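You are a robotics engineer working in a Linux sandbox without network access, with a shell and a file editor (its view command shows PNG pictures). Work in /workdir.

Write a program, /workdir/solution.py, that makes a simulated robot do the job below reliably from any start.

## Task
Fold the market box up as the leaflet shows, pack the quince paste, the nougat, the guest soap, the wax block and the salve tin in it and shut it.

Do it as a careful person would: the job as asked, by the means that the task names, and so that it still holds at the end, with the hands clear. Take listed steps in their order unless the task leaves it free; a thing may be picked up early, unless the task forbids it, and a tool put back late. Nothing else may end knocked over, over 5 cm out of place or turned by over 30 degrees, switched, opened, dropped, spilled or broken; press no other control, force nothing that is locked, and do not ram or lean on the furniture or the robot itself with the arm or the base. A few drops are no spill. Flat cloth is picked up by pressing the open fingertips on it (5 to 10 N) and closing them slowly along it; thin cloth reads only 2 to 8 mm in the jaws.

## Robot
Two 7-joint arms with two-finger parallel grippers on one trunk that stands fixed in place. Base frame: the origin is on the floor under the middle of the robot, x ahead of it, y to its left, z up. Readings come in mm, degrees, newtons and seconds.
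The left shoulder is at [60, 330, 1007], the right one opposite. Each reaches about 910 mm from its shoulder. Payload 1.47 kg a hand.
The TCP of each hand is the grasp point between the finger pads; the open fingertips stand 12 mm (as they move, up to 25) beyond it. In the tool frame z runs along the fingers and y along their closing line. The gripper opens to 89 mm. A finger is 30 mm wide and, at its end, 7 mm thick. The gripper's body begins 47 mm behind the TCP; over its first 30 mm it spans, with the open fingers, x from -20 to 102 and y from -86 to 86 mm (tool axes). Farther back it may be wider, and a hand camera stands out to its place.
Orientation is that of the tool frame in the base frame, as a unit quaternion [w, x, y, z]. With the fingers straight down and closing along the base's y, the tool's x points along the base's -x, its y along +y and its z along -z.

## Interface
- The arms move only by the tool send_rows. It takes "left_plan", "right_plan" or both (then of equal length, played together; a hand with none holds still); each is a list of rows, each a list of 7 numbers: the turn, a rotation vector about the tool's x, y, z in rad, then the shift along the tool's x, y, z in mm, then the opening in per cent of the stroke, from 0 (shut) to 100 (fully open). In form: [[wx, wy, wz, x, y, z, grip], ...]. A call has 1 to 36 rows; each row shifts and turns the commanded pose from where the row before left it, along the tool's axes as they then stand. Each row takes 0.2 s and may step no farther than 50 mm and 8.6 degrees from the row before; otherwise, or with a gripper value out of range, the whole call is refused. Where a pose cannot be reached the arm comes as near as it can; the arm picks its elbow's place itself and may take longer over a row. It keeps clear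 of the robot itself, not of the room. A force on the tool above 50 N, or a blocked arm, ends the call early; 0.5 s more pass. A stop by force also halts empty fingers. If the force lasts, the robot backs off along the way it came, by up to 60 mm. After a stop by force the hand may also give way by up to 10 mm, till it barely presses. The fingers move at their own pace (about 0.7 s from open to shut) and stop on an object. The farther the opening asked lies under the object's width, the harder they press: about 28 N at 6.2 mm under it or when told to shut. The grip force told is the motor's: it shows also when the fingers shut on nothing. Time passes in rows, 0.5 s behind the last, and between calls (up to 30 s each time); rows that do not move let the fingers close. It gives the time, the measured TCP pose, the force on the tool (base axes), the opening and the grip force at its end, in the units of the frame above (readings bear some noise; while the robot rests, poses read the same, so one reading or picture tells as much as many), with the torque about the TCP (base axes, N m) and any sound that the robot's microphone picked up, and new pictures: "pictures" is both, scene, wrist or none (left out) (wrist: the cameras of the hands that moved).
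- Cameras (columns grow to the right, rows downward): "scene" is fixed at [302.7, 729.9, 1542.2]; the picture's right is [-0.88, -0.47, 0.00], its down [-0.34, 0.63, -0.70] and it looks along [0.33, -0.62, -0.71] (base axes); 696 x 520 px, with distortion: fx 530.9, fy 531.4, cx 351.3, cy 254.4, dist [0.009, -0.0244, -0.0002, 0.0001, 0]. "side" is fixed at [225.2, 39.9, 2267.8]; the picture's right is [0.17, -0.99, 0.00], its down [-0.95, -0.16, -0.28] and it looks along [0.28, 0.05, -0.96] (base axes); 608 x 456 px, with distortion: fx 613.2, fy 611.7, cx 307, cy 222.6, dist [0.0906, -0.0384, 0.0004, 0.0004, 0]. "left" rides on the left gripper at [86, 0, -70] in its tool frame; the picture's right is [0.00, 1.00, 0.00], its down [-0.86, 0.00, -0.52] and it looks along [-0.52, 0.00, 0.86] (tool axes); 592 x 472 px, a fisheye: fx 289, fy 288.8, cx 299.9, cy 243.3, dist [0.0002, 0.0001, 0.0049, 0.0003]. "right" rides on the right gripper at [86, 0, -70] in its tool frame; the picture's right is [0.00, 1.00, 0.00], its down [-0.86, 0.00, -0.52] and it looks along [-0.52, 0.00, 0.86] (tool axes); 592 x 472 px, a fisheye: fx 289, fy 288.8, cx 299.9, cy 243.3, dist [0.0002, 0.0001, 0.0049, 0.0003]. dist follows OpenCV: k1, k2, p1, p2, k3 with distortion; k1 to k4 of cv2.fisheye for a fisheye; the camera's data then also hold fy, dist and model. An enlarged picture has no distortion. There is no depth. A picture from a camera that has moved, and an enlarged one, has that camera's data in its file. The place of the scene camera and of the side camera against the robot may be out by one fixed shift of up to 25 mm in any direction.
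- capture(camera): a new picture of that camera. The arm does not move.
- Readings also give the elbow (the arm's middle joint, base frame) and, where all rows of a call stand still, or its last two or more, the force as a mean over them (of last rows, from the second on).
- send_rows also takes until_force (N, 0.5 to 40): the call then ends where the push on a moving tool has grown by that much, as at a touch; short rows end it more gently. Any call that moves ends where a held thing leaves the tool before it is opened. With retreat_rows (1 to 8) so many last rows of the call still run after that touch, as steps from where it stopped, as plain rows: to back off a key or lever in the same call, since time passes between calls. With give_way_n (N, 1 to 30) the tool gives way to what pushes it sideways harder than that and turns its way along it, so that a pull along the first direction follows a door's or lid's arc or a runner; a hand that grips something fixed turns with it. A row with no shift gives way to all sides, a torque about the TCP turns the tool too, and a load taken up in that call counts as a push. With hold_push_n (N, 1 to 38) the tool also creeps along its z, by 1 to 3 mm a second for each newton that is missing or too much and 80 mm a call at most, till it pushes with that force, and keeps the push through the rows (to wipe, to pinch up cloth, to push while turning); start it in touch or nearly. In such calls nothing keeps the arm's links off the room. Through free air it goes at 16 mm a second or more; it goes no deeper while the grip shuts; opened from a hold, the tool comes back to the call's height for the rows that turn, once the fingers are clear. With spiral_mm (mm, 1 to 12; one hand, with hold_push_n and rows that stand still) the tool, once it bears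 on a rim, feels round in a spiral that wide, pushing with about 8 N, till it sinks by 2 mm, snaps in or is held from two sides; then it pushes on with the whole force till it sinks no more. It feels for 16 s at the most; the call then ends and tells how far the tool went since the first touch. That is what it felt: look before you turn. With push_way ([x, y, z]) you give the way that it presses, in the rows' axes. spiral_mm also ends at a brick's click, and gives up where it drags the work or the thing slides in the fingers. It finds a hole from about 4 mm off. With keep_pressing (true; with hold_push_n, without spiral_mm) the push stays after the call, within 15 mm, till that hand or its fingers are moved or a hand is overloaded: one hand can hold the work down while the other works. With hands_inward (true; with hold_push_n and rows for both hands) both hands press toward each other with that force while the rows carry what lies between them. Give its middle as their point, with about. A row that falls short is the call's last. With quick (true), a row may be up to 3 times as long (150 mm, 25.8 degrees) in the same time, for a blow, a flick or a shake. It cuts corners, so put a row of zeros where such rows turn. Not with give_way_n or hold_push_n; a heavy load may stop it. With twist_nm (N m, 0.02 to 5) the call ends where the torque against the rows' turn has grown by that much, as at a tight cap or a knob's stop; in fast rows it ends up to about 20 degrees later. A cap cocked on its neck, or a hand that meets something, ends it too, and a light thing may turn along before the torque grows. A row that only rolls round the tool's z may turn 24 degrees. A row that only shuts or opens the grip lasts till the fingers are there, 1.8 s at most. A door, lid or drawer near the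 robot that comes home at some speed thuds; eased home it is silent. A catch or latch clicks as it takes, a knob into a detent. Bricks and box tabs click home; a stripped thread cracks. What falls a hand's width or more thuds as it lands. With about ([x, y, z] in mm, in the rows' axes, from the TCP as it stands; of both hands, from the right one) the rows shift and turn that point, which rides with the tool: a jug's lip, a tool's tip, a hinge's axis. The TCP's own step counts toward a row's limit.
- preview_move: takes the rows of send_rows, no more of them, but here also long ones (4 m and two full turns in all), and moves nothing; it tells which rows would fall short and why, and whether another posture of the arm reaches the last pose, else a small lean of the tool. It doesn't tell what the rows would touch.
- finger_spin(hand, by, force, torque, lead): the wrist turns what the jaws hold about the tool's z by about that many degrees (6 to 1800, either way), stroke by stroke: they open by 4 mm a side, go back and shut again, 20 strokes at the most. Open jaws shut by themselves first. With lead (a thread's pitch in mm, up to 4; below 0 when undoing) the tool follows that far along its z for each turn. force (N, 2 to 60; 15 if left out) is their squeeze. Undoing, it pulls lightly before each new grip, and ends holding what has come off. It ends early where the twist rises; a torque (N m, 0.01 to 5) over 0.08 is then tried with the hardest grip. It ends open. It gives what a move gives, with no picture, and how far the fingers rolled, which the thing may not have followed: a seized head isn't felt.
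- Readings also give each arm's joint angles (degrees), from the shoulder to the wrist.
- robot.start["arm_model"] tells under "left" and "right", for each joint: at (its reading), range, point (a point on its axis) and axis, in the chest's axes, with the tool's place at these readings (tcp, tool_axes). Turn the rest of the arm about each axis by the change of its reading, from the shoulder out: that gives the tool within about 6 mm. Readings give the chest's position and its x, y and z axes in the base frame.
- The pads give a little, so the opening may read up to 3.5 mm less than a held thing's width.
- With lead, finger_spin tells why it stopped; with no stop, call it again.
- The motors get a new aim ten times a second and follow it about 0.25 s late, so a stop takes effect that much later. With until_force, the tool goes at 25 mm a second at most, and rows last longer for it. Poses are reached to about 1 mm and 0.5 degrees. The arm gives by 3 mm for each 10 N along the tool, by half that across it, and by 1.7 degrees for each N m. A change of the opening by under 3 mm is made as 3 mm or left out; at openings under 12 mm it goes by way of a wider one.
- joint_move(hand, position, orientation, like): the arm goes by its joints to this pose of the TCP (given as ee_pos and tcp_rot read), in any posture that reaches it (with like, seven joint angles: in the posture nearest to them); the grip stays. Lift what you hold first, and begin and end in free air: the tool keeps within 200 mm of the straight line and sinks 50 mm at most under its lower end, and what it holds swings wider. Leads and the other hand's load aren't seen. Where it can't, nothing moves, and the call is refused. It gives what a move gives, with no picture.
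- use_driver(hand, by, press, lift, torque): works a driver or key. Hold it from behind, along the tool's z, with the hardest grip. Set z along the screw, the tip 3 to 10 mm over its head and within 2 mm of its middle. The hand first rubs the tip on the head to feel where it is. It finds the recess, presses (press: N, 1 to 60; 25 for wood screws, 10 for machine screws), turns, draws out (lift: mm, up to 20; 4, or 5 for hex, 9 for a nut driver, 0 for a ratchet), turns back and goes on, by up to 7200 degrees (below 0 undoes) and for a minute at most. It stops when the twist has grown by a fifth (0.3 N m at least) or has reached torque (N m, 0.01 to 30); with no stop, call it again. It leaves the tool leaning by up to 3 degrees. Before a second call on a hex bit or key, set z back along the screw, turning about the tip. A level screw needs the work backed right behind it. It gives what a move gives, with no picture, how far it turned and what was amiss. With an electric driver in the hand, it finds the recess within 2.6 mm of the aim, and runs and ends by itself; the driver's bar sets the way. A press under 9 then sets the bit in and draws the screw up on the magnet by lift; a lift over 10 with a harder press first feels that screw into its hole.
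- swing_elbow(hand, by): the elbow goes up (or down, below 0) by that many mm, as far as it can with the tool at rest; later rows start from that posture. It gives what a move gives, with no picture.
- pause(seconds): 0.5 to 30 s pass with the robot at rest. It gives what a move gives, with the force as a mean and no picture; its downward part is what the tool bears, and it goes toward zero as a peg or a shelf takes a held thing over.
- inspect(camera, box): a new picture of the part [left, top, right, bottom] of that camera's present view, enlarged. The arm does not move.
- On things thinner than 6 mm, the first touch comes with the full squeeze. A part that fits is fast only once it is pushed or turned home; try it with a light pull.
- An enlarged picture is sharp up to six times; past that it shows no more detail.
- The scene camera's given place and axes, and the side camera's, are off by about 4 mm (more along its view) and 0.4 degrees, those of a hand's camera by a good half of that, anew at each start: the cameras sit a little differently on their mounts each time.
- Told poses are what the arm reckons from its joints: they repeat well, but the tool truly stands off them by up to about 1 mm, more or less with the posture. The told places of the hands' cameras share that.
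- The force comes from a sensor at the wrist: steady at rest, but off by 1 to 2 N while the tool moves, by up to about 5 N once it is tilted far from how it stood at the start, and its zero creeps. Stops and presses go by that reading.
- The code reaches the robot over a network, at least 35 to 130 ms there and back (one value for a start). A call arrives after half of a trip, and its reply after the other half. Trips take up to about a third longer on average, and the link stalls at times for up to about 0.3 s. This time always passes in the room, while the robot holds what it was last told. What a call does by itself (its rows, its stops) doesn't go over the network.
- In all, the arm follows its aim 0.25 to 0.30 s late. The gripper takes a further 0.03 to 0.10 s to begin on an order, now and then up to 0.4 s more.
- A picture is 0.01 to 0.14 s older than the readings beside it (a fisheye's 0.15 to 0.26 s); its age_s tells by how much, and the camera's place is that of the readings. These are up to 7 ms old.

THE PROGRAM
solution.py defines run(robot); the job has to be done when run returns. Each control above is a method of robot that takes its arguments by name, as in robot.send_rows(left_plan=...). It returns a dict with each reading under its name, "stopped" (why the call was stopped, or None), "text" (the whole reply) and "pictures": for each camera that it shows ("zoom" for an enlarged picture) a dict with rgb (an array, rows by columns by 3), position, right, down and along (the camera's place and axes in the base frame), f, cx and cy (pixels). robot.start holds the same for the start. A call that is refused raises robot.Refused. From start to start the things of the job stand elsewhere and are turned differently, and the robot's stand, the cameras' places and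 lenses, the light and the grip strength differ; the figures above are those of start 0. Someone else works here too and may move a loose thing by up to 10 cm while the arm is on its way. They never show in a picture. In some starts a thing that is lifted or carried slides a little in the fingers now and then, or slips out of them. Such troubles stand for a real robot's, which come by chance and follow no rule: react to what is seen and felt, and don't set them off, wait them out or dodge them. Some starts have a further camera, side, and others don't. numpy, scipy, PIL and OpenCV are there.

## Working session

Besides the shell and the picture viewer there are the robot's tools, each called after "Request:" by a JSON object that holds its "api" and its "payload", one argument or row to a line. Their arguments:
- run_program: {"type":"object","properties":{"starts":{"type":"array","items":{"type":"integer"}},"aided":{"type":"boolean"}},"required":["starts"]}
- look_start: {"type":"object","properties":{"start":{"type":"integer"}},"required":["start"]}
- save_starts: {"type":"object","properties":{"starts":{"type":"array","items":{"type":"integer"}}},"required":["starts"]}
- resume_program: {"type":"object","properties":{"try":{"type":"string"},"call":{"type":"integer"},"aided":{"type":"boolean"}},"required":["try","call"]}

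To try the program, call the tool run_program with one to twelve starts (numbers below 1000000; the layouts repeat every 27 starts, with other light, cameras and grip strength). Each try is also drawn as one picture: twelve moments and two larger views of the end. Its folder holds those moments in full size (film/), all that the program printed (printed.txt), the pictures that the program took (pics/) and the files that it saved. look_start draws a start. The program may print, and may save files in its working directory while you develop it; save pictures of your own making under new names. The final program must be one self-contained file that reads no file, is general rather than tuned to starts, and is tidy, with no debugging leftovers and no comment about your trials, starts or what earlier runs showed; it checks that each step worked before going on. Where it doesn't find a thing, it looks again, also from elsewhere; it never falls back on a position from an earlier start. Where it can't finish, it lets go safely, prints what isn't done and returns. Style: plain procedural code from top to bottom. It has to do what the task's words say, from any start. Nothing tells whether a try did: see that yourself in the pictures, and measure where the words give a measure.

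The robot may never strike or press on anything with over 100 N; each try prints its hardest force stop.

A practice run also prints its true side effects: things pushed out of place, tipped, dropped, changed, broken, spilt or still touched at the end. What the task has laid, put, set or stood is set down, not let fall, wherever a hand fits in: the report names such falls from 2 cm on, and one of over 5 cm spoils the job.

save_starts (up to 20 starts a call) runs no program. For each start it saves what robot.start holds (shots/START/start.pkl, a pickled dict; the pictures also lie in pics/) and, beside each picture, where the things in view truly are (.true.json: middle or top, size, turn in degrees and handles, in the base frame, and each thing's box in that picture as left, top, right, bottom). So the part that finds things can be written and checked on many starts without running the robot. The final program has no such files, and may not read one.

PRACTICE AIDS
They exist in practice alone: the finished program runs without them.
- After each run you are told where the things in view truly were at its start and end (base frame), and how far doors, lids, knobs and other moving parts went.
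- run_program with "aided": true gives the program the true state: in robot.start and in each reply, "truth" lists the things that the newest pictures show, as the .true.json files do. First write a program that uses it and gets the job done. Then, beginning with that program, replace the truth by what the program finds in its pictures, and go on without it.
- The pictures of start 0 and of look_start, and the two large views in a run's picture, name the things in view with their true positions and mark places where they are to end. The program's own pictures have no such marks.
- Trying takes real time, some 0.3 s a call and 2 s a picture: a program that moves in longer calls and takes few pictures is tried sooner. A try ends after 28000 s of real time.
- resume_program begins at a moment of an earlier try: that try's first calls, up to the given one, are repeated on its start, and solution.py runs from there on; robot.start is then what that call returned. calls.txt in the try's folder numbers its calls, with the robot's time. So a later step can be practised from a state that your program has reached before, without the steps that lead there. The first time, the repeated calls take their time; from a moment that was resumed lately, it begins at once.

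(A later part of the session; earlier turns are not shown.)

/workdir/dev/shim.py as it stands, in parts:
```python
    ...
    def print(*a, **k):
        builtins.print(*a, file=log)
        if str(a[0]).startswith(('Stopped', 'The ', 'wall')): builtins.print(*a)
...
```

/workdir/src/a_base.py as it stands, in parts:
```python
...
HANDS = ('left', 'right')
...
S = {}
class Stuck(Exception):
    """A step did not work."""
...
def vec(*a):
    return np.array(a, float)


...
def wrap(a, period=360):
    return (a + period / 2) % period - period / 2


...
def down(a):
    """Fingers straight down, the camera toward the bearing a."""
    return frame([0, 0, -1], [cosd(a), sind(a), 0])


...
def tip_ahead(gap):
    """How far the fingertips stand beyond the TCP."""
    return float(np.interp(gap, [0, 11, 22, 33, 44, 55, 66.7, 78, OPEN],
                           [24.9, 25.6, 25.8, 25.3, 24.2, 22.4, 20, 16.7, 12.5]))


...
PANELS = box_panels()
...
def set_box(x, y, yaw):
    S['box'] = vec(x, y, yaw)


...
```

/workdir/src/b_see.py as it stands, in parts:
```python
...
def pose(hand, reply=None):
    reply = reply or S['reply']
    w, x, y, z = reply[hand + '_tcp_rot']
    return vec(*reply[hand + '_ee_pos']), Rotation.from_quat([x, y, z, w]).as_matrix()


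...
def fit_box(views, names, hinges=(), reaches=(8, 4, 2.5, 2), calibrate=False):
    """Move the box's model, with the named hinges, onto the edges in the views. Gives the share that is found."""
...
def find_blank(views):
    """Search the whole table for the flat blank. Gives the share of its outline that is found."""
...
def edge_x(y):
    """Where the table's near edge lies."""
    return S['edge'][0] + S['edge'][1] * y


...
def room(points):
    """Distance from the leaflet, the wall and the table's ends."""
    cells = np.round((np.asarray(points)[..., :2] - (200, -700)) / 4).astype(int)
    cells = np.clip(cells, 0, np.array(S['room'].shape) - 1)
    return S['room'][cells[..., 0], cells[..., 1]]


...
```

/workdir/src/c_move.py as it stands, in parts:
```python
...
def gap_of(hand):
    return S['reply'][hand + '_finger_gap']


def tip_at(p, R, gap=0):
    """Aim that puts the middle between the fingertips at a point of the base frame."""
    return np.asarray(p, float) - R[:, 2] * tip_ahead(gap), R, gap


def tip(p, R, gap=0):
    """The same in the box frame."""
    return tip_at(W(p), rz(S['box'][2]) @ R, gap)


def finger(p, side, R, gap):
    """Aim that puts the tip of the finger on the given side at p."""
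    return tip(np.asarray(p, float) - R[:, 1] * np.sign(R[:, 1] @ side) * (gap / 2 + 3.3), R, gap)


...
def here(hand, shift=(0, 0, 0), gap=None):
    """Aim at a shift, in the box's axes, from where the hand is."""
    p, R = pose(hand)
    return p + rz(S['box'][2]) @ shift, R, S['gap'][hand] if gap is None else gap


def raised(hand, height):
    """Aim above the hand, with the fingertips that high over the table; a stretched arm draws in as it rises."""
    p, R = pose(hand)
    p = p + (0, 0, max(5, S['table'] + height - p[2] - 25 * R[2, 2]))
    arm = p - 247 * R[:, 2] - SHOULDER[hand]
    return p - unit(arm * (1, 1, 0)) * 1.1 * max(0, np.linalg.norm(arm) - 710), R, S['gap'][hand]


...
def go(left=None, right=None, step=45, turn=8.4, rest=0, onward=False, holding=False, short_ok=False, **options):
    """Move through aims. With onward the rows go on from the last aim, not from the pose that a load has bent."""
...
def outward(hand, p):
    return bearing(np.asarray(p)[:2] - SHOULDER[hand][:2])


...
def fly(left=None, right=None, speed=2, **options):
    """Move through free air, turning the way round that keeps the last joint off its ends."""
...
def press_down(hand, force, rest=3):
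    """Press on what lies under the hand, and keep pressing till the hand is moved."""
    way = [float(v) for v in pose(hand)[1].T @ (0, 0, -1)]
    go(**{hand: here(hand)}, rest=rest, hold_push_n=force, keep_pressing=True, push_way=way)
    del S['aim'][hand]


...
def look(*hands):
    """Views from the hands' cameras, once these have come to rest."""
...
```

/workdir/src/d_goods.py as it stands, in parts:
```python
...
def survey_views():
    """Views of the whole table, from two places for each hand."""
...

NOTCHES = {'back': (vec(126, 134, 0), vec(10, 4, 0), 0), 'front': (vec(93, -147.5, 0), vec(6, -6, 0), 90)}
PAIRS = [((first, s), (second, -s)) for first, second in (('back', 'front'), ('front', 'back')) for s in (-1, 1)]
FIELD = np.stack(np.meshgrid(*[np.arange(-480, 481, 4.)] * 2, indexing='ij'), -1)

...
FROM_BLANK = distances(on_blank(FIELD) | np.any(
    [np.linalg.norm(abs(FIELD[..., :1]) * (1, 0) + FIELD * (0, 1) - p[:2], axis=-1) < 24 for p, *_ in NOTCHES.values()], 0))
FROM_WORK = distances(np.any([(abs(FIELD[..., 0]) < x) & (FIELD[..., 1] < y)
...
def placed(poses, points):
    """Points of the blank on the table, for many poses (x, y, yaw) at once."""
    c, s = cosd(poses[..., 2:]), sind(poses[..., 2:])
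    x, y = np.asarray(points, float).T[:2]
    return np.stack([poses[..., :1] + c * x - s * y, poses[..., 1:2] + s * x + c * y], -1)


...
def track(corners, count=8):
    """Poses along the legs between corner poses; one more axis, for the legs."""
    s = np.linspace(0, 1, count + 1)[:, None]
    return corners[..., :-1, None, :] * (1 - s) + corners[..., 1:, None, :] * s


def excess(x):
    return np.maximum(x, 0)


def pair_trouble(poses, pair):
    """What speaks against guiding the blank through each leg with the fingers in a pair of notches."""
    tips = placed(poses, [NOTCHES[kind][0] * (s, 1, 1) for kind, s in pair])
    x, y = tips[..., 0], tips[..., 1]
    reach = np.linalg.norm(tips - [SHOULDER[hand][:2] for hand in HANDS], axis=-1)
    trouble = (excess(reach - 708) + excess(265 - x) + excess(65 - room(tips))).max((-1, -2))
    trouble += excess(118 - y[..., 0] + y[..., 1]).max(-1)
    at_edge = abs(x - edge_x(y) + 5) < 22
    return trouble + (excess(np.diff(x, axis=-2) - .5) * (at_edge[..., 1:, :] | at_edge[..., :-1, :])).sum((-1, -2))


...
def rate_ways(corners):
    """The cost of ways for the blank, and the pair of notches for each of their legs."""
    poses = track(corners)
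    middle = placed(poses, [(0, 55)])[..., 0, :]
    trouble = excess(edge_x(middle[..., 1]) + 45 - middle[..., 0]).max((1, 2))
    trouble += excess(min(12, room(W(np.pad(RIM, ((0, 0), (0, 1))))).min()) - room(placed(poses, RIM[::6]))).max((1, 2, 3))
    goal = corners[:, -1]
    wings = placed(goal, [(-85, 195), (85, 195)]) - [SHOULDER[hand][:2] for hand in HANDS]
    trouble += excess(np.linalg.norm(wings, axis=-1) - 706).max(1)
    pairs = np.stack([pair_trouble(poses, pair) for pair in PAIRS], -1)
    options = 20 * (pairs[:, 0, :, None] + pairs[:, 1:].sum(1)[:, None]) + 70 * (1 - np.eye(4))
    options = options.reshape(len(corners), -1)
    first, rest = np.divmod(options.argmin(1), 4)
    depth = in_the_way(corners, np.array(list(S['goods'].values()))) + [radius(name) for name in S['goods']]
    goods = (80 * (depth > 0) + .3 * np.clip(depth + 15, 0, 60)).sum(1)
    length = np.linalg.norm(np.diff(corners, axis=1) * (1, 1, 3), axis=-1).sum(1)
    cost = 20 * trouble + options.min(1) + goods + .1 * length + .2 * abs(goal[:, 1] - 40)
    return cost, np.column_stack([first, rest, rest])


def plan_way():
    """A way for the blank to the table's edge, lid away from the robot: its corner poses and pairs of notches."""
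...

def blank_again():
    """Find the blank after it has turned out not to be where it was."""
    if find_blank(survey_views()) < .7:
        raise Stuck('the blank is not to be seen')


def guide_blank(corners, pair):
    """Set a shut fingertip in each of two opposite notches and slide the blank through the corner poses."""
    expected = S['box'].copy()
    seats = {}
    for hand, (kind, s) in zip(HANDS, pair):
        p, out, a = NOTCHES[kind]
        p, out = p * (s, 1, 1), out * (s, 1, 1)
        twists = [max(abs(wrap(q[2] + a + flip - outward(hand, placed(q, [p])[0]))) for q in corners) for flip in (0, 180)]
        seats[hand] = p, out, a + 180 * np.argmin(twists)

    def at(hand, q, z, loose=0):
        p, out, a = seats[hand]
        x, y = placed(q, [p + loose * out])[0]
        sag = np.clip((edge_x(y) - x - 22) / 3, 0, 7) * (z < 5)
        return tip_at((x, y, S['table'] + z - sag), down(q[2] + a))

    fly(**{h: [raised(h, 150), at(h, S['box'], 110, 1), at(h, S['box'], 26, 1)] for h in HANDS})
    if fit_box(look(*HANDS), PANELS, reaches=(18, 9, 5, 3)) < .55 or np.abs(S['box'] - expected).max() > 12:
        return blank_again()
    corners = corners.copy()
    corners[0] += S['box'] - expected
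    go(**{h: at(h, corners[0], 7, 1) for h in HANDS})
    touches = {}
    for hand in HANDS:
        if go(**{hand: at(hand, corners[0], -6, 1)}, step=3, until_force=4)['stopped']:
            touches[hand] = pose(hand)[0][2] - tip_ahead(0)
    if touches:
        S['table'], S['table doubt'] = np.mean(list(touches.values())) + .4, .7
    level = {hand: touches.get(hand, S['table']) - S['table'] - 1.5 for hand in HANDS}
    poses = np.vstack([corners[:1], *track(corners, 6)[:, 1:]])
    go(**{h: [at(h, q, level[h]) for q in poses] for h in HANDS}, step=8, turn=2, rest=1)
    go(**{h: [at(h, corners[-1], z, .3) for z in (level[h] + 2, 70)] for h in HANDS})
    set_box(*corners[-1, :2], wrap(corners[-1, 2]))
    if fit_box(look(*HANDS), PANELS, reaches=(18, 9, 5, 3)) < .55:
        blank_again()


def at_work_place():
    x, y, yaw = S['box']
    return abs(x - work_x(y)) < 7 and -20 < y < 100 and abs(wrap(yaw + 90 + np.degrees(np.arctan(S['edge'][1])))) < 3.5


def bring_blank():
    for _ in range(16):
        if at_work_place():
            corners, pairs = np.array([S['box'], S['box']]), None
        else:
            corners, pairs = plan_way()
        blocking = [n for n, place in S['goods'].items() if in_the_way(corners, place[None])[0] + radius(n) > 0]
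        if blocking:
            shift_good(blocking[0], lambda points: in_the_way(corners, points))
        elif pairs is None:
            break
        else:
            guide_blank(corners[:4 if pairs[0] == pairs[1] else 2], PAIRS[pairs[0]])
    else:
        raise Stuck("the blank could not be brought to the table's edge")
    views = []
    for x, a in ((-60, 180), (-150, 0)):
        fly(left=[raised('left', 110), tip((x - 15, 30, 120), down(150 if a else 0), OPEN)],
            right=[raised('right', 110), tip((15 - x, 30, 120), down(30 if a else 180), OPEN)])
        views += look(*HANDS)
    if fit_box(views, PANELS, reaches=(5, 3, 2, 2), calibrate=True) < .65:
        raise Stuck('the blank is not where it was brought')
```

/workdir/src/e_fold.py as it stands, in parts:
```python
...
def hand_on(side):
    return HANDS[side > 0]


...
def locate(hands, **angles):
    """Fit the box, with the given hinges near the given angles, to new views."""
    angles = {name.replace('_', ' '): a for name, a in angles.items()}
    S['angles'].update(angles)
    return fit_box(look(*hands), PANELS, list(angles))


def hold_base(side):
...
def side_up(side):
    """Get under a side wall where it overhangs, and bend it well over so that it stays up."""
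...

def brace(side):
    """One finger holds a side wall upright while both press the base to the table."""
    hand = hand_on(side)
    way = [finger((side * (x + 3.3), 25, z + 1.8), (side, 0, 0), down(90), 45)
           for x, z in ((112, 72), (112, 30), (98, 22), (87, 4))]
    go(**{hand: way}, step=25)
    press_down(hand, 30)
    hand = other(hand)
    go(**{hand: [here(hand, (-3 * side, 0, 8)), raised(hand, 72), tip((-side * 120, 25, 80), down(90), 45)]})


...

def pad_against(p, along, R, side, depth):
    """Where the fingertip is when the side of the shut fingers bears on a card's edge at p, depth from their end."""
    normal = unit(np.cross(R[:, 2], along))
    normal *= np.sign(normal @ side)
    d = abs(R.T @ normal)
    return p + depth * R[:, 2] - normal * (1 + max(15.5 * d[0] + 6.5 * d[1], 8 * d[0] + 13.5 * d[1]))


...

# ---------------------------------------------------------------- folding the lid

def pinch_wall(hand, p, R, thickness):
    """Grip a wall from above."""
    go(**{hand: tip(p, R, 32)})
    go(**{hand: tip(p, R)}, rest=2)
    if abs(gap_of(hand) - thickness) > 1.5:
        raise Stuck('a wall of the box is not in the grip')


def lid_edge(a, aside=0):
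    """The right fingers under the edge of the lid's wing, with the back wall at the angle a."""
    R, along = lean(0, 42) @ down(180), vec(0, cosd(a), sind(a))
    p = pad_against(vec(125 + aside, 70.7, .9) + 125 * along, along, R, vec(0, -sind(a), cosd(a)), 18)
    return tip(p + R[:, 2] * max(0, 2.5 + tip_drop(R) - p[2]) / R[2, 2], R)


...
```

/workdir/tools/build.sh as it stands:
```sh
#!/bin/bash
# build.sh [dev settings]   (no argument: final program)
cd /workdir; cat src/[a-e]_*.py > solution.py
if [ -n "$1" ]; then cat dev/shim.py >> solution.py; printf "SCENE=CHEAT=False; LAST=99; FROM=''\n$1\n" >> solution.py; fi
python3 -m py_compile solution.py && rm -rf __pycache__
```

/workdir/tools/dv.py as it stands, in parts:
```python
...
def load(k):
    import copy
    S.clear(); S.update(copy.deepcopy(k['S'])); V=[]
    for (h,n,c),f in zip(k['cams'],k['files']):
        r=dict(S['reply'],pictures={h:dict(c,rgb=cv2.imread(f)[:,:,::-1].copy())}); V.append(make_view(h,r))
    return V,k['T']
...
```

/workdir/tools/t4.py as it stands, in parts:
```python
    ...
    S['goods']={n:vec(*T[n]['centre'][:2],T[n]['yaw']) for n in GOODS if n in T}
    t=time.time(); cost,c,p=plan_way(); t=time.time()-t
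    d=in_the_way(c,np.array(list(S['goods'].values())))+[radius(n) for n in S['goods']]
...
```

```bash
cd /workdir && python3 - <<'E'
import re
p='src/d_goods.py'; s=open(p).read()
s=s.replace("""NOTCHES = {'back': (vec(126, 134, 0), vec(10, 4, 0), 0), 'front': (vec(93, -147.5, 0), vec(6, -6, 0), 90)}
PAIRS = [((first, s), (second, -s)) for first, second in (('back', 'front'), ('front', 'back')) for s in (-1, 1)]
""","""# Where a fingertip sits in a notch of the blank and the way out of it; the notches that the two hands can use together.
NOTCHES = {'back': (vec(123, 132.6, 0), vec(13, 5, 0)), 'front': (vec(101, -137.3, 0), vec(7, -7, 0))}
PAIRS = [((first, s), (second, -s)) for first, second in (('back', 'back'), ('back', 'front'), ('front', 'back'))
         for s in (-1, 1)]
""")
s=s.replace("for p, *_ in NOTCHES.values()","for p, _ in NOTCHES.values()")
s=s.replace("""    trouble = (excess(reach - 708) + excess(265 - x) + excess(65 - room(tips))).max((-1, -2))
""","""    trouble = (excess(reach - 708) + excess(edge_x(y) - 45 - x) + excess(65 - room(tips))).max((-1, -2))
""")
s=s.replace("""    options = 20 * (pairs[:, 0, :, None] + pairs[:, 1:].sum(1)[:, None]) + 70 * (1 - np.eye(4))
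    options = options.reshape(len(corners), -1)
    first, rest = np.divmod(options.argmin(1), 4)
""","""    choices = np.indices((len(PAIRS),) * 3).reshape(3, -1).T
    options = 20 * pairs[:, range(3), choices].sum(-1) + 50 * (np.diff(choices) != 0).sum(1)
""")
s=s.replace("return cost, np.column_stack([first, rest, rest])","return cost, choices[options.argmin(1)]")
a=s.index("def guide_blank"); b=s.index("def at_work_place")
s=s[:a]+'''def guide_blank(corners, pair):
    """Set a shut fingertip in each of two opposite notches and slide the blank through the corner poses."""
    expected = S['box'].copy()
    seats = {}
    for hand, (kind, s) in zip(HANDS, pair):
        p, out = (v * (s, 1, 1) for v in NOTCHES[kind])
        twists = [max(abs(wrap(q[2] + flip - outward(hand, placed(q, [p])[0]))) for q in corners) for flip in (0, 180)]
        seats[hand] = p, out, 180 * np.argmin(twists)

    def at(hand, q, z, loose=0):
        p, out, a = seats[hand]
        return tip_at((*placed(q, [p + loose * out])[0], S['table'] + z), down(q[2] + a))

    def there():
        share = fit_box(look(*HANDS), PANELS, reaches=(18, 9, 5, 3))
        if share > .55 and np.abs(S['box'] - expected).max() < 12:
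            return True
        if find_blank(survey_views()) < .7:
            raise Stuck('the blank is not to be seen')
        return False

    fly(**{h: [raised(h, 150), at(h, S['box'], 110, 1), at(h, S['box'], 30, 1)] for h in HANDS})
    if not there():
        return False
    corners = corners.copy()
    corners[0] += S['box'] - expected
    go(**{h: at(h, corners[0], 7, 1) for h in HANDS})
    touches = {}
    for hand in HANDS:
        if go(**{hand: at(hand, corners[0], -6, 1)}, step=3, until_force=4)['stopped']:
            touches[hand] = pose(hand)[0][2] - tip_ahead(0)
    if touches:
        S['table'], S['table doubt'] = np.mean(list(touches.values())) + .4, .7
    level = {hand: touches.get(hand, S['table']) - S['table'] - 1.5 for hand in HANDS}
    poses = np.vstack([corners[:1], *track(corners, 6)[:, 1:]])
    go(**{h: [at(h, q, level[h]) for q in poses] for h in HANDS}, step=10, turn=2.5, rest=1)
    go(**{h: [at(h, corners[-1], z, .3) for z in (level[h] + 2, 70)] for h in HANDS})
    set_box(*corners[-1, :2], wrap(corners[-1, 2]))
    expected = S['box'].copy()
    return there()


'''+s[b:]
a=s.index("def blank_again"); b=s.index("def guide_blank")
s=s[:a]+s[b:]
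s=s.replace("""            guide_blank(corners[:4 if pairs[0] == pairs[1] else 2], PAIRS[pairs[0]])
""","""            changes = [0, *(np.flatnonzero(np.diff(pairs)) + 1), 3]
            for a, b in zip(changes, changes[1:]):
                legs = corners[a:b + 1] - (0, 0, 360 * round((corners[a, 2] - S['box'][2]) / 360))
                if not guide_blank(legs, PAIRS[pairs[a]]):
                    break
""")
s=s.replace("corners[0] += S['box'] - expected","corners[0] = S['box']")
open(p,'w').write(s)
p='tools/t4.py'; s=open(p).read()
s=s.replace("cost,c,p=plan_way();","c,p=plan_way(); cost=rate_ways(c[None])[0][0];")
open(p,'w').write(s)
E
python3 -c "
import pickle; print(sorted(pickle.load(open('/workdir/view/surveys.pkl','rb'))))"; python3 tools/t4.py $(seq 0 26)
```

```text
[0, 1, 2, 3, 4, 5, 6, 7, 8, 9, 10, 11, 12, 13, 14, 15, 16, 17, 18, 19, 20, 21, 22, 23, 24, 25, 26]
0 0.5s cost 161 [2 0 0] [[510, 28, -61], [461, 37, -78], [425, 40, -90]] ['q'] far []
1 0.5s cost 179 [2 2 0] [[542, 99, -28], [445, 116, -63], [425, 88, -90]] ['g'] far []
2 0.5s cost 456 [5 4 0] [[564, 95, -183], [440, 66, -141], [425, 6, -90]] [] far []
3 0.3s cost 138 [3 2 0] [[553, 32, -18], [500, 33, -65], [465, 40, -90]] [] far ['n']
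4 0.4s cost 389 [2 0 0] [[451, 52, -35], [402, 101, -40], [419, 62, -90]] [] far []
5 0.5s cost 320 [3 2 0] [[482, 21, -24], [394, 90, -42], [425, 43, -90]] ['w'] far []
6 0.4s cost 140 [3 2 0] [[565, 57, -22], [496, 47, -65], [465, 40, -90]] [] far ['s']
8 0.4s cost 240 [3 2 0] [[598, 121, -16], [521, 85, -74], [475, 80, -90]] ['w'] far ['g']
9 0.3s cost 157 [3 2 0] [[590, 76, -18], [516, -39, -46], [511, 24, -90]] [] far ['q', 's']
10 0.4s cost 173 [2 0 0] [[517, -27, -50], [504, -4, -60], [473, 39, -90]] ['q'] far []
11 0.4s cost 86 [3 0 0] [[467, -70, -29], [409, 25, -80], [418, 37, -91]] [] far []
12 0.4s cost 149 [3 2 0] [[600, 128, -18], [503, 13, -52], [514, 39, -91]] [] far ['w']
13 0.4s cost 177 [4 0 0] [[512, 143, -123], [474, 116, -107], [472, 90, -91]] ['q'] far []
14 0.4s cost 77 [2 2 0] [[546, 41, -22], [489, 37, -60], [457, 40, -90]] [] far ['w', 'g']
15 0.4s cost 83 [2 2 0] [[558, 23, -46], [503, 35, -71], [465, 40, -90]] [] far ['n', 'g']
16 0.6s cost 164 [2 0 0] [[504, 2, -56], [463, 29, -84], [471, 40, -90]] ['g'] far ['q']
17 0.4s cost 119 [2 2 0] [[585, -5, -21], [537, -105, -38], [517, 3, -91]] [] far ['w', 's', 'g']
18 0.3s cost 142 [3 2 0] [[599, -34, 2], [497, 5, -48], [425, 40, -90]] [] far []
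19 0.3s cost 232 [3 2 0] [[576, 6, -9], [486, 29, -54], [467, 40, -90]] ['q'] far ['s']
20 0.4s cost 635 [3 2 0] [[581, 32, -21], [521, 4, -59], [506, 35, -92]] ['q', 'w'] far ['q', 's', 'g']
21 0.4s cost 236 [3 2 0] [[560, 21, -20], [491, 45, -59], [429, 42, -90]] ['w'] far []
22 0.4s cost 77 [2 2 0] [[548, -3, -44], [499, 9, -64], [425, 18, -91]] [] far []
23 0.4s cost 147 [3 2 0] [[573, 105, -10], [492, 76, -64], [463, 73, -90]] [] far ['s', 'g']
24 0.4s cost 322 [3 2 0] [[560, -92, 4], [444, -64, -48], [425, 41, -91]] ['q', 'w'] far ['g']
25 0.4s cost 178 [4 0 0] [[527, 109, -136], [501, 100, -126], [423, 47, -90]] ['q'] far []
26 0.4s cost 75 [2 0 0] [[494, 2, -64], [461, 22, -78], [425, 40, -90]] [] far []
```

```bash
cd /workdir && python3 - <<'E'
p='src/e_fold.py'; s=open(p).read()
a=s.index("def brace(side)"); b=s.index("def pad_against")
s=s[:a]+'''def over_wall(side):
    """Come down with a finger on either side of a side wall."""
    go(**{hand_on(side): [tip((side * 92, 25, z), down(90), 45) for z in (72, 30)]}, step=25)


def brace(side):
    """One finger holds a side wall upright while the other presses the base to the table."""
    hand = hand_on(side)
    go(**{hand: [finger((side * x, 25, z), (side, 0, 0), down(90), 45) for x, z in ((101, 22), (90.3, 5.8))]}, step=25)
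    press_down(hand, 30)


def pinch_wall(hand, p, R, thickness):
    """Grip a wall from above."""
    go(**{hand: tip(p, R, 32)})
    go(**{hand: tip(p, R)}, rest=2)
    if abs(gap_of(hand) - thickness) > 1.5:
        raise Stuck('a wall of the box is not in the grip')


def ear_in(side, end):
    """Sweep an ear round with one finger and pinch it against its side wall."""
    hand, R = hand_on(side), down(90)

    def sweep(x, y, z=11):
        return finger((side * x, end * y, z), (-side, 0, 0), R, 62)

    def pinch(gap, z=14):
        return tip((side * (87.5 - gap / 2), end * 36, z), R, gap)

    go(**{hand: [sweep(128, 104, 70), sweep(128, 104, 25), sweep(109, 106, 24), sweep(100, 108), sweep(66, 100)]}, step=35)
    go(**{hand: [sweep(53, 80), sweep(50, 55)] + [pinch(gap) for gap in (36, 26, 18, 12)]}, rest=1, onward=True)
    go(**{hand: [pinch(24), pinch(24, 70)]})
    locate([hand], **{hand + (' back ear' if end > 0 else ' front ear'): 90})


def fold_sides():
    hold_base(-1)
    side_up(1)
    over_wall(1)
    brace(1)
    go(left=[here('left', (-3, 0, 8)), raised('left', 72), tip((-120, 25, 80), down(90))])
    side_up(-1)


def fold_ears():
    go(right=here('right', (3, 0, 8)))
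    pinch_wall('right', (86.3, 25, 14), down(90), 2.3)
    ear_in(-1, -1)
    ear_in(-1, 1)
    over_wall(-1)
    pinch_wall('left', (-86.3, 25, 14), down(90), 2.3)
    go(right=tip((92, 25, 16), down(90), 45), rest=1)
    go(right=tip((100, 25, 72), down(90), 45))
    ear_in(1, -1)
    ear_in(1, 1)
    go(left=here('left', gap=45), rest=1)
    brace(-1)


'''+s[b:]
a=s.index("def pinch_wall",s.index("folding the lid")); b=s.index("def lid_edge")
s=s[:a]+s[b:]
open(p,'w').write(s)
E
tools/build.sh "SCENE=CHEAT=True"
```

```text
(no output)
```

Request:
{"api": "run_program", "payload": {
  "starts": [0,2,11,12,5,20],
  "aided": true
}}

```text
start 0: the program ran to its end; ended at 224 s after 138 calls; force stops 0; side effects: none; picture: runs/041_start0/film.png
truly, at the start (base frame, mm): market box middle [598.0, 13.0, 741.0], turned -31.0 degrees; quince paste middle [572.0, -224.0, 750.0], turned 167.0 degrees; market box inside top [599.0, 14.0, 742.0], turned -31.0 degrees; nougat middle [752.0, -178.0, 750.0], turned -158.0 degrees; guest soap middle [674.0, -334.0, 750.0], turned 112.0 degrees; wax block middle [673.0, 368.0, 750.0], turned 31.0 degrees; salve tin middle [662.0, 502.0, 750.0], turned 63.0 degrees; market box left side middle [503.0, 71.0, 741.0], turned to -0.0 degrees (shut 90.0, open 0.0); market box left back ear middle [553.0, 152.0, 741.0], turned to 0.0 degrees (shut 90.0, open 0.0); market box left front ear middle [452.0, -12.0, 741.0], turned to -0.0 degrees (shut 90.0, open 0.0); market box left lid wing middle [611.0, 229.0, 741.0], turned to 0.0 degrees (shut 90.0, open 0.0); market box back wall middle [648.0, 95.0, 741.0], turned to -0.0 degrees (shut 90.0, open 0.0); market box front wall middle [548.0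, -69.0, 741.0], turned to -0.0 degrees (shut 90.0, open 0.0); market box lid middle [696.0, 173.0, 741.0], turned to 0.0 degrees (shut 90.0, open 0.0); market box wall top middle [533.0, -93.0, 741.0], turned to -0.0 degrees (shut 90.0, open 0.0); market box inner wall middle [519.0, -117.0, 741.0], turned to -0.0 degrees (shut 90.0, open 0.0)
truly, at the end (base frame, mm): market box middle [489.0, 4.0, 741.0], turned -74.0 degrees; quince paste middle [572.0, -224.0, 750.0], turned 167.0 degrees; market box inside top [490.0, 4.0, 742.0], turned -74.0 degrees; nougat middle [752.0, -178.0, 750.0], turned -158.0 degrees; guest soap middle [674.0, -334.0, 750.0], turned 112.0 degrees; wax block middle [673.0, 368.0, 750.0], turned 31.0 degrees; salve tin middle [662.0, 502.0, 750.0], turned 63.0 degrees; market box left lid wing middle [629.0, 148.0, 802.0], turned to 1.3 degrees (shut 90.0, open 0.0); market box left side middle [463.0, 95.0, 765.0], turned to 71.2 degrees (shut 90.0, open 0.0); market box right front ear middle [445.0, -87.0, 778.0], turned to 92.6 degrees (shut 90.0, open 0.0); market box left back ear middle [534.0, 87.0, 774.0], turned to 92.0 degrees (shut 90.0, open 0.0); market box right side middle [516.0, -93.0, 762.0], turned to 56.2 degrees (shut 90.0, open 0.0); market box left front ear middle [406.0, 50.0, 774.0], turned to 92.2 degrees (shut 90.0, open 0.0); market box inner wall middle [391.0, -24.0, 817.0], turned to -3.3 degrees (shut 90.0, open 0.0); market box wall top middle [402.0, -21.0, 791.0], turned to 1.3 degrees (shut 90.0, open 0.0); market box right back ear middle [575.0, -52.0, 777.0], turned to 89.6 degrees (shut 90.0, open 0.0)
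truly, parts that move: market box left side turns from 90 (shut) to 0 (open) degrees: -0 at the start, -0 to 139.4 on the way, 71.2 at the end; market box left back ear turns from 90 (shut) to 0 (open) degrees: 0 at the start, -6.2 to 167.6 on the way, 92 at the end; market box left front ear turns from 90 (shut) to 0 (open) degrees: -0 at the start, -6.2 to 170.9 on the way, 92.2 at the end; market box left lid wing turns from 90 (shut) to 0 (open) degrees: 0 at the start, 0 to 1.4 on the way, 1.3 at the end; market box back wall turns from 90 (shut) to 0 (open) degrees: -0 at the start, -1.4 to 90.6 on the way, 30.5 at the end; market box front wall turns from 90 (shut) to 0 (open) degrees: -0 at the start, -0.9 to 122.3 on the way, 68.7 at the end; market box lid turns from 90 (shut) to 0 (open) degrees: 0 at the start, -0.4 to 0.1 on the way, -0.4 at the end; market box wall top turns from 90 (shut) to 0 (open) degrees: -0 at the start, -1.1 to 3.7 on the way, 1.3 at the end
Stopped: right hand out of reach, approached as far as the arm can: row 2 (row 2: the arm is stretched; short by 6.0 mm and 5.0 degrees). Not done: folding the lid's flap, folding the lid's wings, setting the box back on the table, packing the goods, shutting the box.
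wall 836 sim 224

start 2: the program ran to its end; ended at 248 s after 147 calls; force stops 0; side effects: none; picture: runs/041_start2/film.png
truly, at the start (base frame, mm): market box middle [583.0, 140.0, 741.0], turned 143.0 degrees; quince paste middle [482.0, -309.0, 750.0], turned 31.0 degrees; market box inside top [582.0, 139.0, 742.0], turned 143.0 degrees; nougat middle [602.0, -261.0, 750.0], turned -73.0 degrees; guest soap middle [681.0, -291.0, 750.0], turned -156.0 degrees; wax block middle [498.0, 378.0, 750.0], turned -94.0 degrees; salve tin middle [556.0, 549.0, 750.0], turned -21.0 degrees; market box lid flap middle [419.0, -80.0, 741.0], turned to 0.0 degrees (shut 90.0, open 0.0); market box right front ear middle [552.0, 284.0, 741.0], turned to -0.0 degrees (shut 90.0, open 0.0); market box left lid wing middle [550.0, -74.0, 741.0], turned to 0.0 degrees (shut 90.0, open 0.0); market box right side middle [494.0, 207.0, 741.0], turned to 0.0 degrees (shut 90.0, open 0.0); market box lid middle [471.0, -10.0, 741.0], turned to -0.0 degrees (shut 90.0, open 0.0); market box right lid wing middle [388.0, 48.0, 741.0], turned to 0.0 degrees (shut 90.0, open 0.0); market box right back ear middle [437.0, 130.0, 741.0], turned to 0.0 degrees (shut 90.0, open 0.0); market box front wall middle [641.0, 217.0, 741.0], turned to -0.0 degrees (shut 90.0, open 0.0); market box wall top middle [658.0, 239.0, 741.0], turned to -0.0 degrees (shut 90.0, open 0.0)
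truly, at the end (base frame, mm): market box middle [510.0, 25.0, 741.0], turned -69.0 degrees; quince paste middle [482.0, -309.0, 750.0], turned 31.0 degrees; market box inside top [511.0, 25.0, 743.0], turned -69.0 degrees; nougat middle [602.0, -261.0, 750.0], turned -73.0 degrees; guest soap middle [681.0, -291.0, 750.0], turned -156.0 degrees; wax block middle [498.0, 378.0, 750.0], turned -94.0 degrees; salve tin middle [556.0, 549.0, 750.0], turned -21.0 degrees; market box left side middle [476.0, 113.0, 765.0], turned to 71.4 degrees (shut 90.0, open 0.0); market box left back ear middle [549.0, 113.0, 774.0], turned to 89.2 degrees (shut 90.0, open 0.0); market box right front ear middle [472.0, -68.0, 777.0], turned to 87.3 degrees (shut 90.0, open 0.0); market box left front ear middle [423.0, 62.0, 774.0], turned to 89.5 degrees (shut 90.0, open 0.0); market box left lid wing middle [650.0, 189.0, 742.0], turned to 1.3 degrees (shut 90.0, open 0.0); market box inner wall middle [404.0, -17.0, 810.0], turned to 1.3 degrees (shut 90.0, open 0.0); market box right side middle [546.0, -66.0, 764.0], turned to 62.0 degrees (shut 90.0, open 0.0); market box wall top middle [417.0, -12.0, 786.0], turned to 1.2 degrees (shut 90.0, open 0.0); market box front wall middle [432.0, -6.0, 763.0], turned to 57.1 degrees (shut 90.0, open 0.0)
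truly, parts that move: market box lid flap turns from 90 (shut) to 0 (open) degrees: 0 at the start, 0 to 0 on the way, -0 at the end; market box right front ear turns from 90 (shut) to 0 (open) degrees: -0 at the start, -6.1 to 167.1 on the way, 87.3 at the end; market box left lid wing turns from 90 (shut) to 0 (open) degrees: 0 at the start, 0 to 1.4 on the way, 1.3 at the end; market box right side turns from 90 (shut) to 0 (open) degrees: 0 at the start, -0.3 to 139.4 on the way, 62 at the end; market box lid turns from 90 (shut) to 0 (open) degrees: -0 at the start, -0 to 0.2 on the way, 0 at the end; market box right lid wing turns from 90 (shut) to 0 (open) degrees: 0 at the start, -0.1 to 1.3 on the way, 1.1 at the end; market box right back ear turns from 90 (shut) to 0 (open) degrees: 0 at the start, -6.1 to 170.1 on the way, 87.3 at the end; market box front wall turns from 90 (shut) to 0 (open) degrees: -0 at the start, -0.9 to 109.3 on the way, 57.1 at the end
Stopped: right hand out of reach, approached as far as the arm can: row 2 (row 2: joint 1 at its end (1 is at the shoulder); short by 8.0 mm and 0.0 degrees). Not done: folding up the back wall, folding the lid's flap, folding the lid's wings, setting the box back on the table, packing the goods, shutting the box.
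wall 893 sim 248

start 11: the program ran to its end; ended at 168 s after 98 calls; force stops 1, the hardest at 50 N; side effects: none; picture: runs/041_start11/film.png
truly, at the start (base frame, mm): market box middle [490.0, -111.0, 741.0], turned 12.0 degrees; quince paste middle [719.0, -424.0, 750.0], turned -180.0 degrees; market box inside top [490.0, -109.0, 742.0], turned 12.0 degrees; nougat middle [677.0, -297.0, 750.0], turned 27.0 degrees; guest soap middle [630.0, -427.0, 750.0], turned -119.0 degrees; wax block middle [499.0, 371.0, 750.0], turned -34.0 degrees; salve tin middle [502.0, 265.0, 750.0], turned -16.0 degrees; market box right lid wing middle [550.0, 97.0, 741.0], turned to 0.0 degrees (shut 90.0, open 0.0); market box right back ear middle [579.0, 6.0, 741.0], turned to 0.0 degrees (shut 90.0, open 0.0); market box lid flap middle [433.0, 158.0, 741.0], turned to 0.0 degrees (shut 90.0, open 0.0); box leaflet middle [856.0, 14.0, 873.0], turned -90.0 degrees; market box lid middle [451.0, 73.0, 741.0], turned to -0.0 degrees (shut 90.0, open 0.0); market box left front ear middle [401.0, -229.0, 741.0], turned to -0.0 degrees (shut 90.0, open 0.0); market box back wall middle [470.0, -17.0, 741.0], turned to -0.0 degrees (shut 90.0, open 0.0); market box left side middle [381.0, -134.0, 741.0], turned to -0.0 degrees (shut 90.0, open 0.0); market box inner wall middle [522.0, -259.0, 741.0], turned to -0.0 degrees (shut 90.0, open 0.0)
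truly, at the end (base frame, mm): market box middle [415.0, 27.0, 741.0], turned -87.0 degrees; quince paste middle [719.0, -424.0, 750.0], turned -180.0 degrees; market box inside top [416.0, 27.0, 742.0], turned -87.0 degrees; nougat middle [677.0, -297.0, 750.0], turned 27.0 degrees; guest soap middle [630.0, -427.0, 750.0], turned -119.0 degrees; wax block middle [499.0, 371.0, 750.0], turned -34.0 degrees; salve tin middle [502.0, 265.0, 750.0], turned -16.0 degrees; market box left side middle [409.0, 139.0, 741.0], turned to 0.1 degrees (shut 90.0, open 0.0); market box left back ear middle [504.0, 143.0, 741.0], turned to 0.4 degrees (shut 90.0, open 0.0); market box left front ear middle [312.0, 134.0, 741.0], turned to -0.0 degrees (shut 90.0, open 0.0); market box right side middle [420.0, -84.0, 741.0], turned to 0.0 degrees (shut 90.0, open 0.0); market box left lid wing middle [600.0, 138.0, 741.0], turned to -0.1 degrees (shut 90.0, open 0.0); market box right back ear middle [516.0, -79.0, 741.0], turned to 0.1 degrees (shut 90.0, open 0.0); market box right front ear middle [324.0, -89.0, 741.0], turned to 0.3 degrees (shut 90.0, open 0.0); market box back wall middle [511.0, 32.0, 741.0], turned to 0.0 degrees (shut 90.0, open 0.0); market box right lid wing middle [610.0, -64.0, 741.0], turned to -0.1 degrees (shut 90.0, open 0.0)
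truly, parts that move: market box right lid wing turns from 90 (shut) to 0 (open) degrees: 0 at the start, -0.1 to 0 on the way, -0.1 at the end; market box right back ear turns from 90 (shut) to 0 (open) degrees: 0 at the start, -2.6 to 0.1 on the way, 0.1 at the end; market box lid flap turns from 90 (shut) to 0 (open) degrees: 0 at the start, 0 to 0 on the way, 0 at the end; market box lid turns from 90 (shut) to 0 (open) degrees: -0 at the start, -0 to 0.1 on the way, 0.1 at the end; market box left front ear turns from 90 (shut) to 0 (open) degrees: -0 at the start, -4.8 to -0 on the way, -0 at the end; market box back wall turns from 90 (shut) to 0 (open) degrees: -0 at the start, -0.9 to 0.1 on the way, 0 at the end; market box left side turns from 90 (shut) to 0 (open) degrees: -0 at the start, -5.8 to 0.1 on the way, 0.1 at the end; market box inner wall turns from 90 (shut) to 0 (open) degrees: -0 at the start, -0 to -0 on the way, 0 at the end
Stopped: stopped in row 6 (right hand): the force on the tool passed its limit at 50 N (the readings are from after the stop); the commanded pose is now the measured one. Not done: folding up the side walls, folding in the ears, folding and locking the front wall, folding up the back wall, folding the lid's flap, folding the lid's wings, setting the box back on the table, packing the goods, shutting the box.
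wall 586 sim 168

start 12: the program ran to its end; ended at 354 s after 231 calls; force stops 0; side effects: none; picture: runs/041_start12/film.png
truly, at the start (base frame, mm): market box middle [653.0, 74.0, 741.0], turned 31.0 degrees; quince paste middle [563.0, -210.0, 750.0], turned 101.0 degrees; market box inside top [652.0, 75.0, 742.0], turned 31.0 degrees; nougat middle [693.0, -190.0, 750.0], turned 17.0 degrees; guest soap middle [697.0, -341.0, 750.0], turned 135.0 degrees; wax block middle [899.0, 391.0, 750.0], turned 7.0 degrees; salve tin middle [586.0, 478.0, 750.0], turned 147.0 degrees; market box left lid wing middle [467.0, 185.0, 741.0], turned to 0.0 degrees (shut 90.0, open 0.0); market box left back ear middle [508.0, 98.0, 741.0], turned to 0.0 degrees (shut 90.0, open 0.0); market box lid middle [556.0, 234.0, 741.0], turned to -0.0 degrees (shut 90.0, open 0.0); market box lid flap middle [511.0, 309.0, 741.0], turned to 0.0 degrees (shut 90.0, open 0.0); market box back wall middle [603.0, 156.0, 741.0], turned to -0.0 degrees (shut 90.0, open 0.0); market box left side middle [557.0, 16.0, 741.0], turned to 0.0 degrees (shut 90.0, open 0.0); market box left front ear middle [607.0, -67.0, 741.0], turned to -0.0 degrees (shut 90.0, open 0.0); market box right lid wing middle [641.0, 289.0, 741.0], turned to 0.0 degrees (shut 90.0, open 0.0); market box right back ear middle [699.0, 213.0, 741.0], turned to 0.0 degrees (shut 90.0, open 0.0)
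truly, at the end (base frame, mm): market box middle [590.0, -31.0, 741.0], turned -71.0 degrees; quince paste middle [596.0, -259.0, 750.0], turned 98.0 degrees; market box inside top [592.0, -31.0, 743.0], turned -71.0 degrees; nougat middle [583.0, -368.0, 750.0], turned -4.0 degrees; guest soap middle [697.0, -341.0, 750.0], turned 135.0 degrees; wax block middle [899.0, 391.0, 750.0], turned 7.0 degrees; salve tin middle [586.0, 478.0, 750.0], turned 147.0 degrees; market box right front ear middle [553.0, -123.0, 778.0], turned to 93.0 degrees (shut 90.0, open 0.0); market box inner wall middle [494.0, -65.0, 816.0], turned to -1.1 degrees (shut 90.0, open 0.0); market box wall top middle [504.0, -61.0, 791.0], turned to 1.4 degrees (shut 90.0, open 0.0); market box right side middle [623.0, -125.0, 763.0], turned to 58.2 degrees (shut 90.0, open 0.0); market box front wall middle [514.0, -58.0, 765.0], turned to 67.0 degrees (shut 90.0, open 0.0); market box left side middle [558.0, 60.0, 764.0], turned to 66.3 degrees (shut 90.0, open 0.0); market box left front ear middle [503.0, 12.0, 776.0], turned to 90.3 degrees (shut 90.0, open 0.0); market box left back ear middle [631.0, 58.0, 775.0], turned to 90.0 degrees (shut 90.0, open 0.0); market box right back ear middle [680.0, -80.0, 777.0], turned to 88.0 degrees (shut 90.0, open 0.0)
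truly, parts that move: market box left lid wing turns from 90 (shut) to 0 (open) degrees: 0 at the start, -0.2 to 1.4 on the way, 1.4 at the end; market box left back ear turns from 90 (shut) to 0 (open) degrees: 0 at the start, -4.1 to 169.3 on the way, 90 at the end; market box lid turns from 90 (shut) to 0 (open) degrees: -0 at the start, -0 to 0.3 on the way, 0 at the end; market box lid flap turns from 90 (shut) to 0 (open) degrees: 0 at the start, 0 to 0.3 on the way, 0.3 at the end; market box back wall turns from 90 (shut) to 0 (open) degrees: -0 at the start, -0.5 to 2 on the way, -0 at the end; market box left side turns from 90 (shut) to 0 (open) degrees: 0 at the start, -1 to 138.1 on the way, 66.3 at the end; market box left front ear turns from 90 (shut) to 0 (open) degrees: -0 at the start, -6.7 to 168.1 on the way, 90.3 at the end; market box right lid wing turns from 90 (shut) to 0 (open) degrees: 0 at the start, 0 to 1.3 on the way, 1.3 at the end
Stopped: right hand out of reach, approached as far as the arm can: row 13 (row 13: the arm is stretched; short by 4.0 mm and 2.0 degrees). Not done: folding up the back wall, folding the lid's flap, folding the lid's wings, setting the box back on the table, packing the goods, shutting the box.
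wall 1155 sim 354

start 5: the program ran to its end; ended at 135 s after 76 calls; force stops 1, the hardest at 50 N; side effects: none; picture: runs/041_start5/film.png
truly, at the start (base frame, mm): market box middle [501.0, -54.0, 741.0], turned 16.0 degrees; quince paste middle [456.0, -297.0, 750.0], turned -62.0 degrees; market box inside top [501.0, -53.0, 742.0], turned 16.0 degrees; nougat middle [710.0, -278.0, 750.0], turned 127.0 degrees; guest soap middle [573.0, -356.0, 750.0], turned 30.0 degrees; wax block middle [656.0, 241.0, 750.0], turned -156.0 degrees; salve tin middle [584.0, 390.0, 750.0], turned -83.0 degrees; market box lid middle [450.0, 126.0, 741.0], turned to -0.0 degrees (shut 90.0, open 0.0); market box right lid wing middle [547.0, 157.0, 741.0], turned to 0.0 degrees (shut 90.0, open 0.0); market box lid flap middle [426.0, 210.0, 741.0], turned to 0.0 degrees (shut 90.0, open 0.0); market box back wall middle [475.0, 38.0, 741.0], turned to -0.0 degrees (shut 90.0, open 0.0); market box right back ear middle [582.0, 68.0, 741.0], turned to 0.0 degrees (shut 90.0, open 0.0); market box left lid wing middle [351.0, 102.0, 741.0], turned to 0.0 degrees (shut 90.0, open 0.0); market box left back ear middle [368.0, 7.0, 741.0], turned to 0.0 degrees (shut 90.0, open 0.0); market box right side middle [609.0, -23.0, 741.0], turned to -0.0 degrees (shut 90.0, open 0.0); market box left front ear middle [421.0, -178.0, 741.0], turned to -0.0 degrees (shut 90.0, open 0.0)
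truly, at the end (base frame, mm): market box middle [420.0, 10.0, 741.0], turned -87.0 degrees; quince paste middle [456.0, -297.0, 750.0], turned -62.0 degrees; market box inside top [422.0, 10.0, 743.0], turned -87.0 degrees; nougat middle [710.0, -278.0, 750.0], turned 127.0 degrees; guest soap middle [573.0, -356.0, 750.0], turned 30.0 degrees; wax block middle [656.0, 241.0, 750.0], turned -156.0 degrees; salve tin middle [584.0, 390.0, 750.0], turned -83.0 degrees; market box left side middle [414.0, 121.0, 741.0], turned to 0.1 degrees (shut 90.0, open 0.0); market box left back ear middle [509.0, 127.0, 741.0], turned to 0.1 degrees (shut 90.0, open 0.0); market box right side middle [427.0, -102.0, 741.0], turned to 0.1 degrees (shut 90.0, open 0.0); market box left front ear middle [317.0, 115.0, 741.0], turned to 0.0 degrees (shut 90.0, open 0.0); market box right front ear middle [330.0, -107.0, 741.0], turned to 0.3 degrees (shut 90.0, open 0.0); market box right back ear middle [522.0, -96.0, 741.0], turned to 0.2 degrees (shut 90.0, open 0.0); market box left lid wing middle [605.0, 123.0, 741.0], turned to -0.0 degrees (shut 90.0, open 0.0); market box right lid wing middle [617.0, -80.0, 741.0], turned to 0.5 degrees (shut 90.0, open 0.0); market box back wall middle [516.0, 16.0, 741.0], turned to 0.0 degrees (shut 90.0, open 0.0)
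truly, parts that move: market box lid turns from 90 (shut) to 0 (open) degrees: -0 at the start, -0 to 0.1 on the way, 0 at the end; market box right lid wing turns from 90 (shut) to 0 (open) degrees: 0 at the start, 0 to 0.5 on the way, 0.5 at the end; market box lid flap turns from 90 (shut) to 0 (open) degrees: 0 at the start, 0 to 0 on the way, 0 at the end; market box back wall turns from 90 (shut) to 0 (open) degrees: -0 at the start, -0.2 to 0.1 on the way, 0 at the end; market box right back ear turns from 90 (shut) to 0 (open) degrees: 0 at the start, -1.1 to 0.2 on the way, 0.2 at the end; market box left lid wing turns from 90 (shut) to 0 (open) degrees: 0 at the start, -0.1 to 0 on the way, -0 at the end; market box left back ear turns from 90 (shut) to 0 (open) degrees: 0 at the start, 0 to 0.1 on the way, 0.1 at the end; market box right side turns from 90 (shut) to 0 (open) degrees: -0 at the start, -0.1 to 1.7 on the way, 0.1 at the end
Stopped: stopped in row 5 (right hand): the force on the tool passed its limit at 50 N (the readings are from after the stop); the commanded pose is now the measured one. Not done: folding up the side walls, folding in the ears, folding and locking the front wall, folding up the back wall, folding the lid's flap, folding the lid's wings, setting the box back on the table, packing the goods, shutting the box.
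wall 452 sim 135

start 20: the program ran to its end; ended at 267 s after 155 calls; force stops 0; side effects: none; picture: runs/041_start20/film.png
truly, at the start (base frame, mm): market box middle [619.0, -78.0, 741.0], turned 4.0 degrees; quince paste middle [655.0, -290.0, 750.0], turned -158.0 degrees; market box inside top [619.0, -76.0, 742.0], turned 4.0 degrees; nougat middle [726.0, -388.0, 750.0], turned 97.0 degrees; guest soap middle [780.0, -294.0, 750.0], turned -112.0 degrees; wax block middle [674.0, 285.0, 750.0], turned 173.0 degrees; salve tin middle [833.0, 276.0, 750.0], turned 157.0 degrees
truly, at the end (base frame, mm): market box middle [583.0, -42.0, 741.0], turned -76.0 degrees; quince paste middle [632.0, -320.0, 750.0], turned -179.0 degrees; market box inside top [584.0, -41.0, 742.0], turned -76.0 degrees; nougat middle [726.0, -388.0, 750.0], turned 97.0 degrees; guest soap middle [780.0, -294.0, 750.0], turned -112.0 degrees; wax block middle [674.0, 285.0, 750.0], turned 173.0 degrees; salve tin middle [833.0, 276.0, 750.0], turned 157.0 degrees; market box right front ear middle [535.0, -132.0, 778.0], turned to 89.4 degrees (shut 90.0, open 0.0); market box inner wall middle [487.0, -66.0, 818.0], turned to 1.5 degrees (shut 90.0, open 0.0); market box wall top middle [496.0, -63.0, 791.0], turned to 1.5 degrees (shut 90.0, open 0.0); market box right side middle [607.0, -139.0, 762.0], turned to 56.0 degrees (shut 90.0, open 0.0); market box front wall middle [505.0, -61.0, 765.0], turned to 69.2 degrees (shut 90.0, open 0.0); market box left side middle [559.0, 52.0, 764.0], turned to 65.3 degrees (shut 90.0, open 0.0); market box right back ear middle [668.0, -100.0, 778.0], turned to 87.9 degrees (shut 90.0, open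 0.0); market box left front ear middle [499.0, 10.0, 776.0], turned to 89.1 degrees (shut 90.0, open 0.0); market box left back ear middle [632.0, 45.0, 776.0], turned to 88.1 degrees (shut 90.0, open 0.0)
truly, parts that move: market box inner wall turns from 90 (shut) to 0 (open) degrees: -0 at the start, -0 to 3.8 on the way, 1.5 at the end; market box wall top turns from 90 (shut) to 0 (open) degrees: -0 at the start, -0.1 to 4.5 on the way, 1.5 at the end; market box lid flap turns from 90 (shut) to 0 (open) degrees: 0 at the start, 0 to 0.1 on the way, 0.1 at the end; market box front wall turns from 90 (shut) to 0 (open) degrees: -0 at the start, -1.1 to 119.2 on the way, 69.2 at the end; market box lid turns from 90 (shut) to 0 (open) degrees: 0 at the start, 0 to 0.2 on the way, -0 at the end; market box left front ear turns from 90 (shut) to 0 (open) degrees: -0 at the start, -3.1 to 169 on the way, 89.1 at the end; market box left side turns from 90 (shut) to 0 (open) degrees: -0 at the start, -0 to 137.7 on the way, 65.3 at the end; market box right lid wing turns from 90 (shut) to 0 (open) degrees: 0 at the start, -0.1 to 1.4 on the way, 1.3 at the end
Stopped: right hand out of reach, approached as far as the arm can: row 14 (row 14: the arm is stretched; short by 14.0 mm and 8.0 degrees). Not done: folding up the back wall, folding the lid's flap, folding the lid's wings, setting the box back on the table, packing the goods, shutting the box.
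wall 865 sim 267
```

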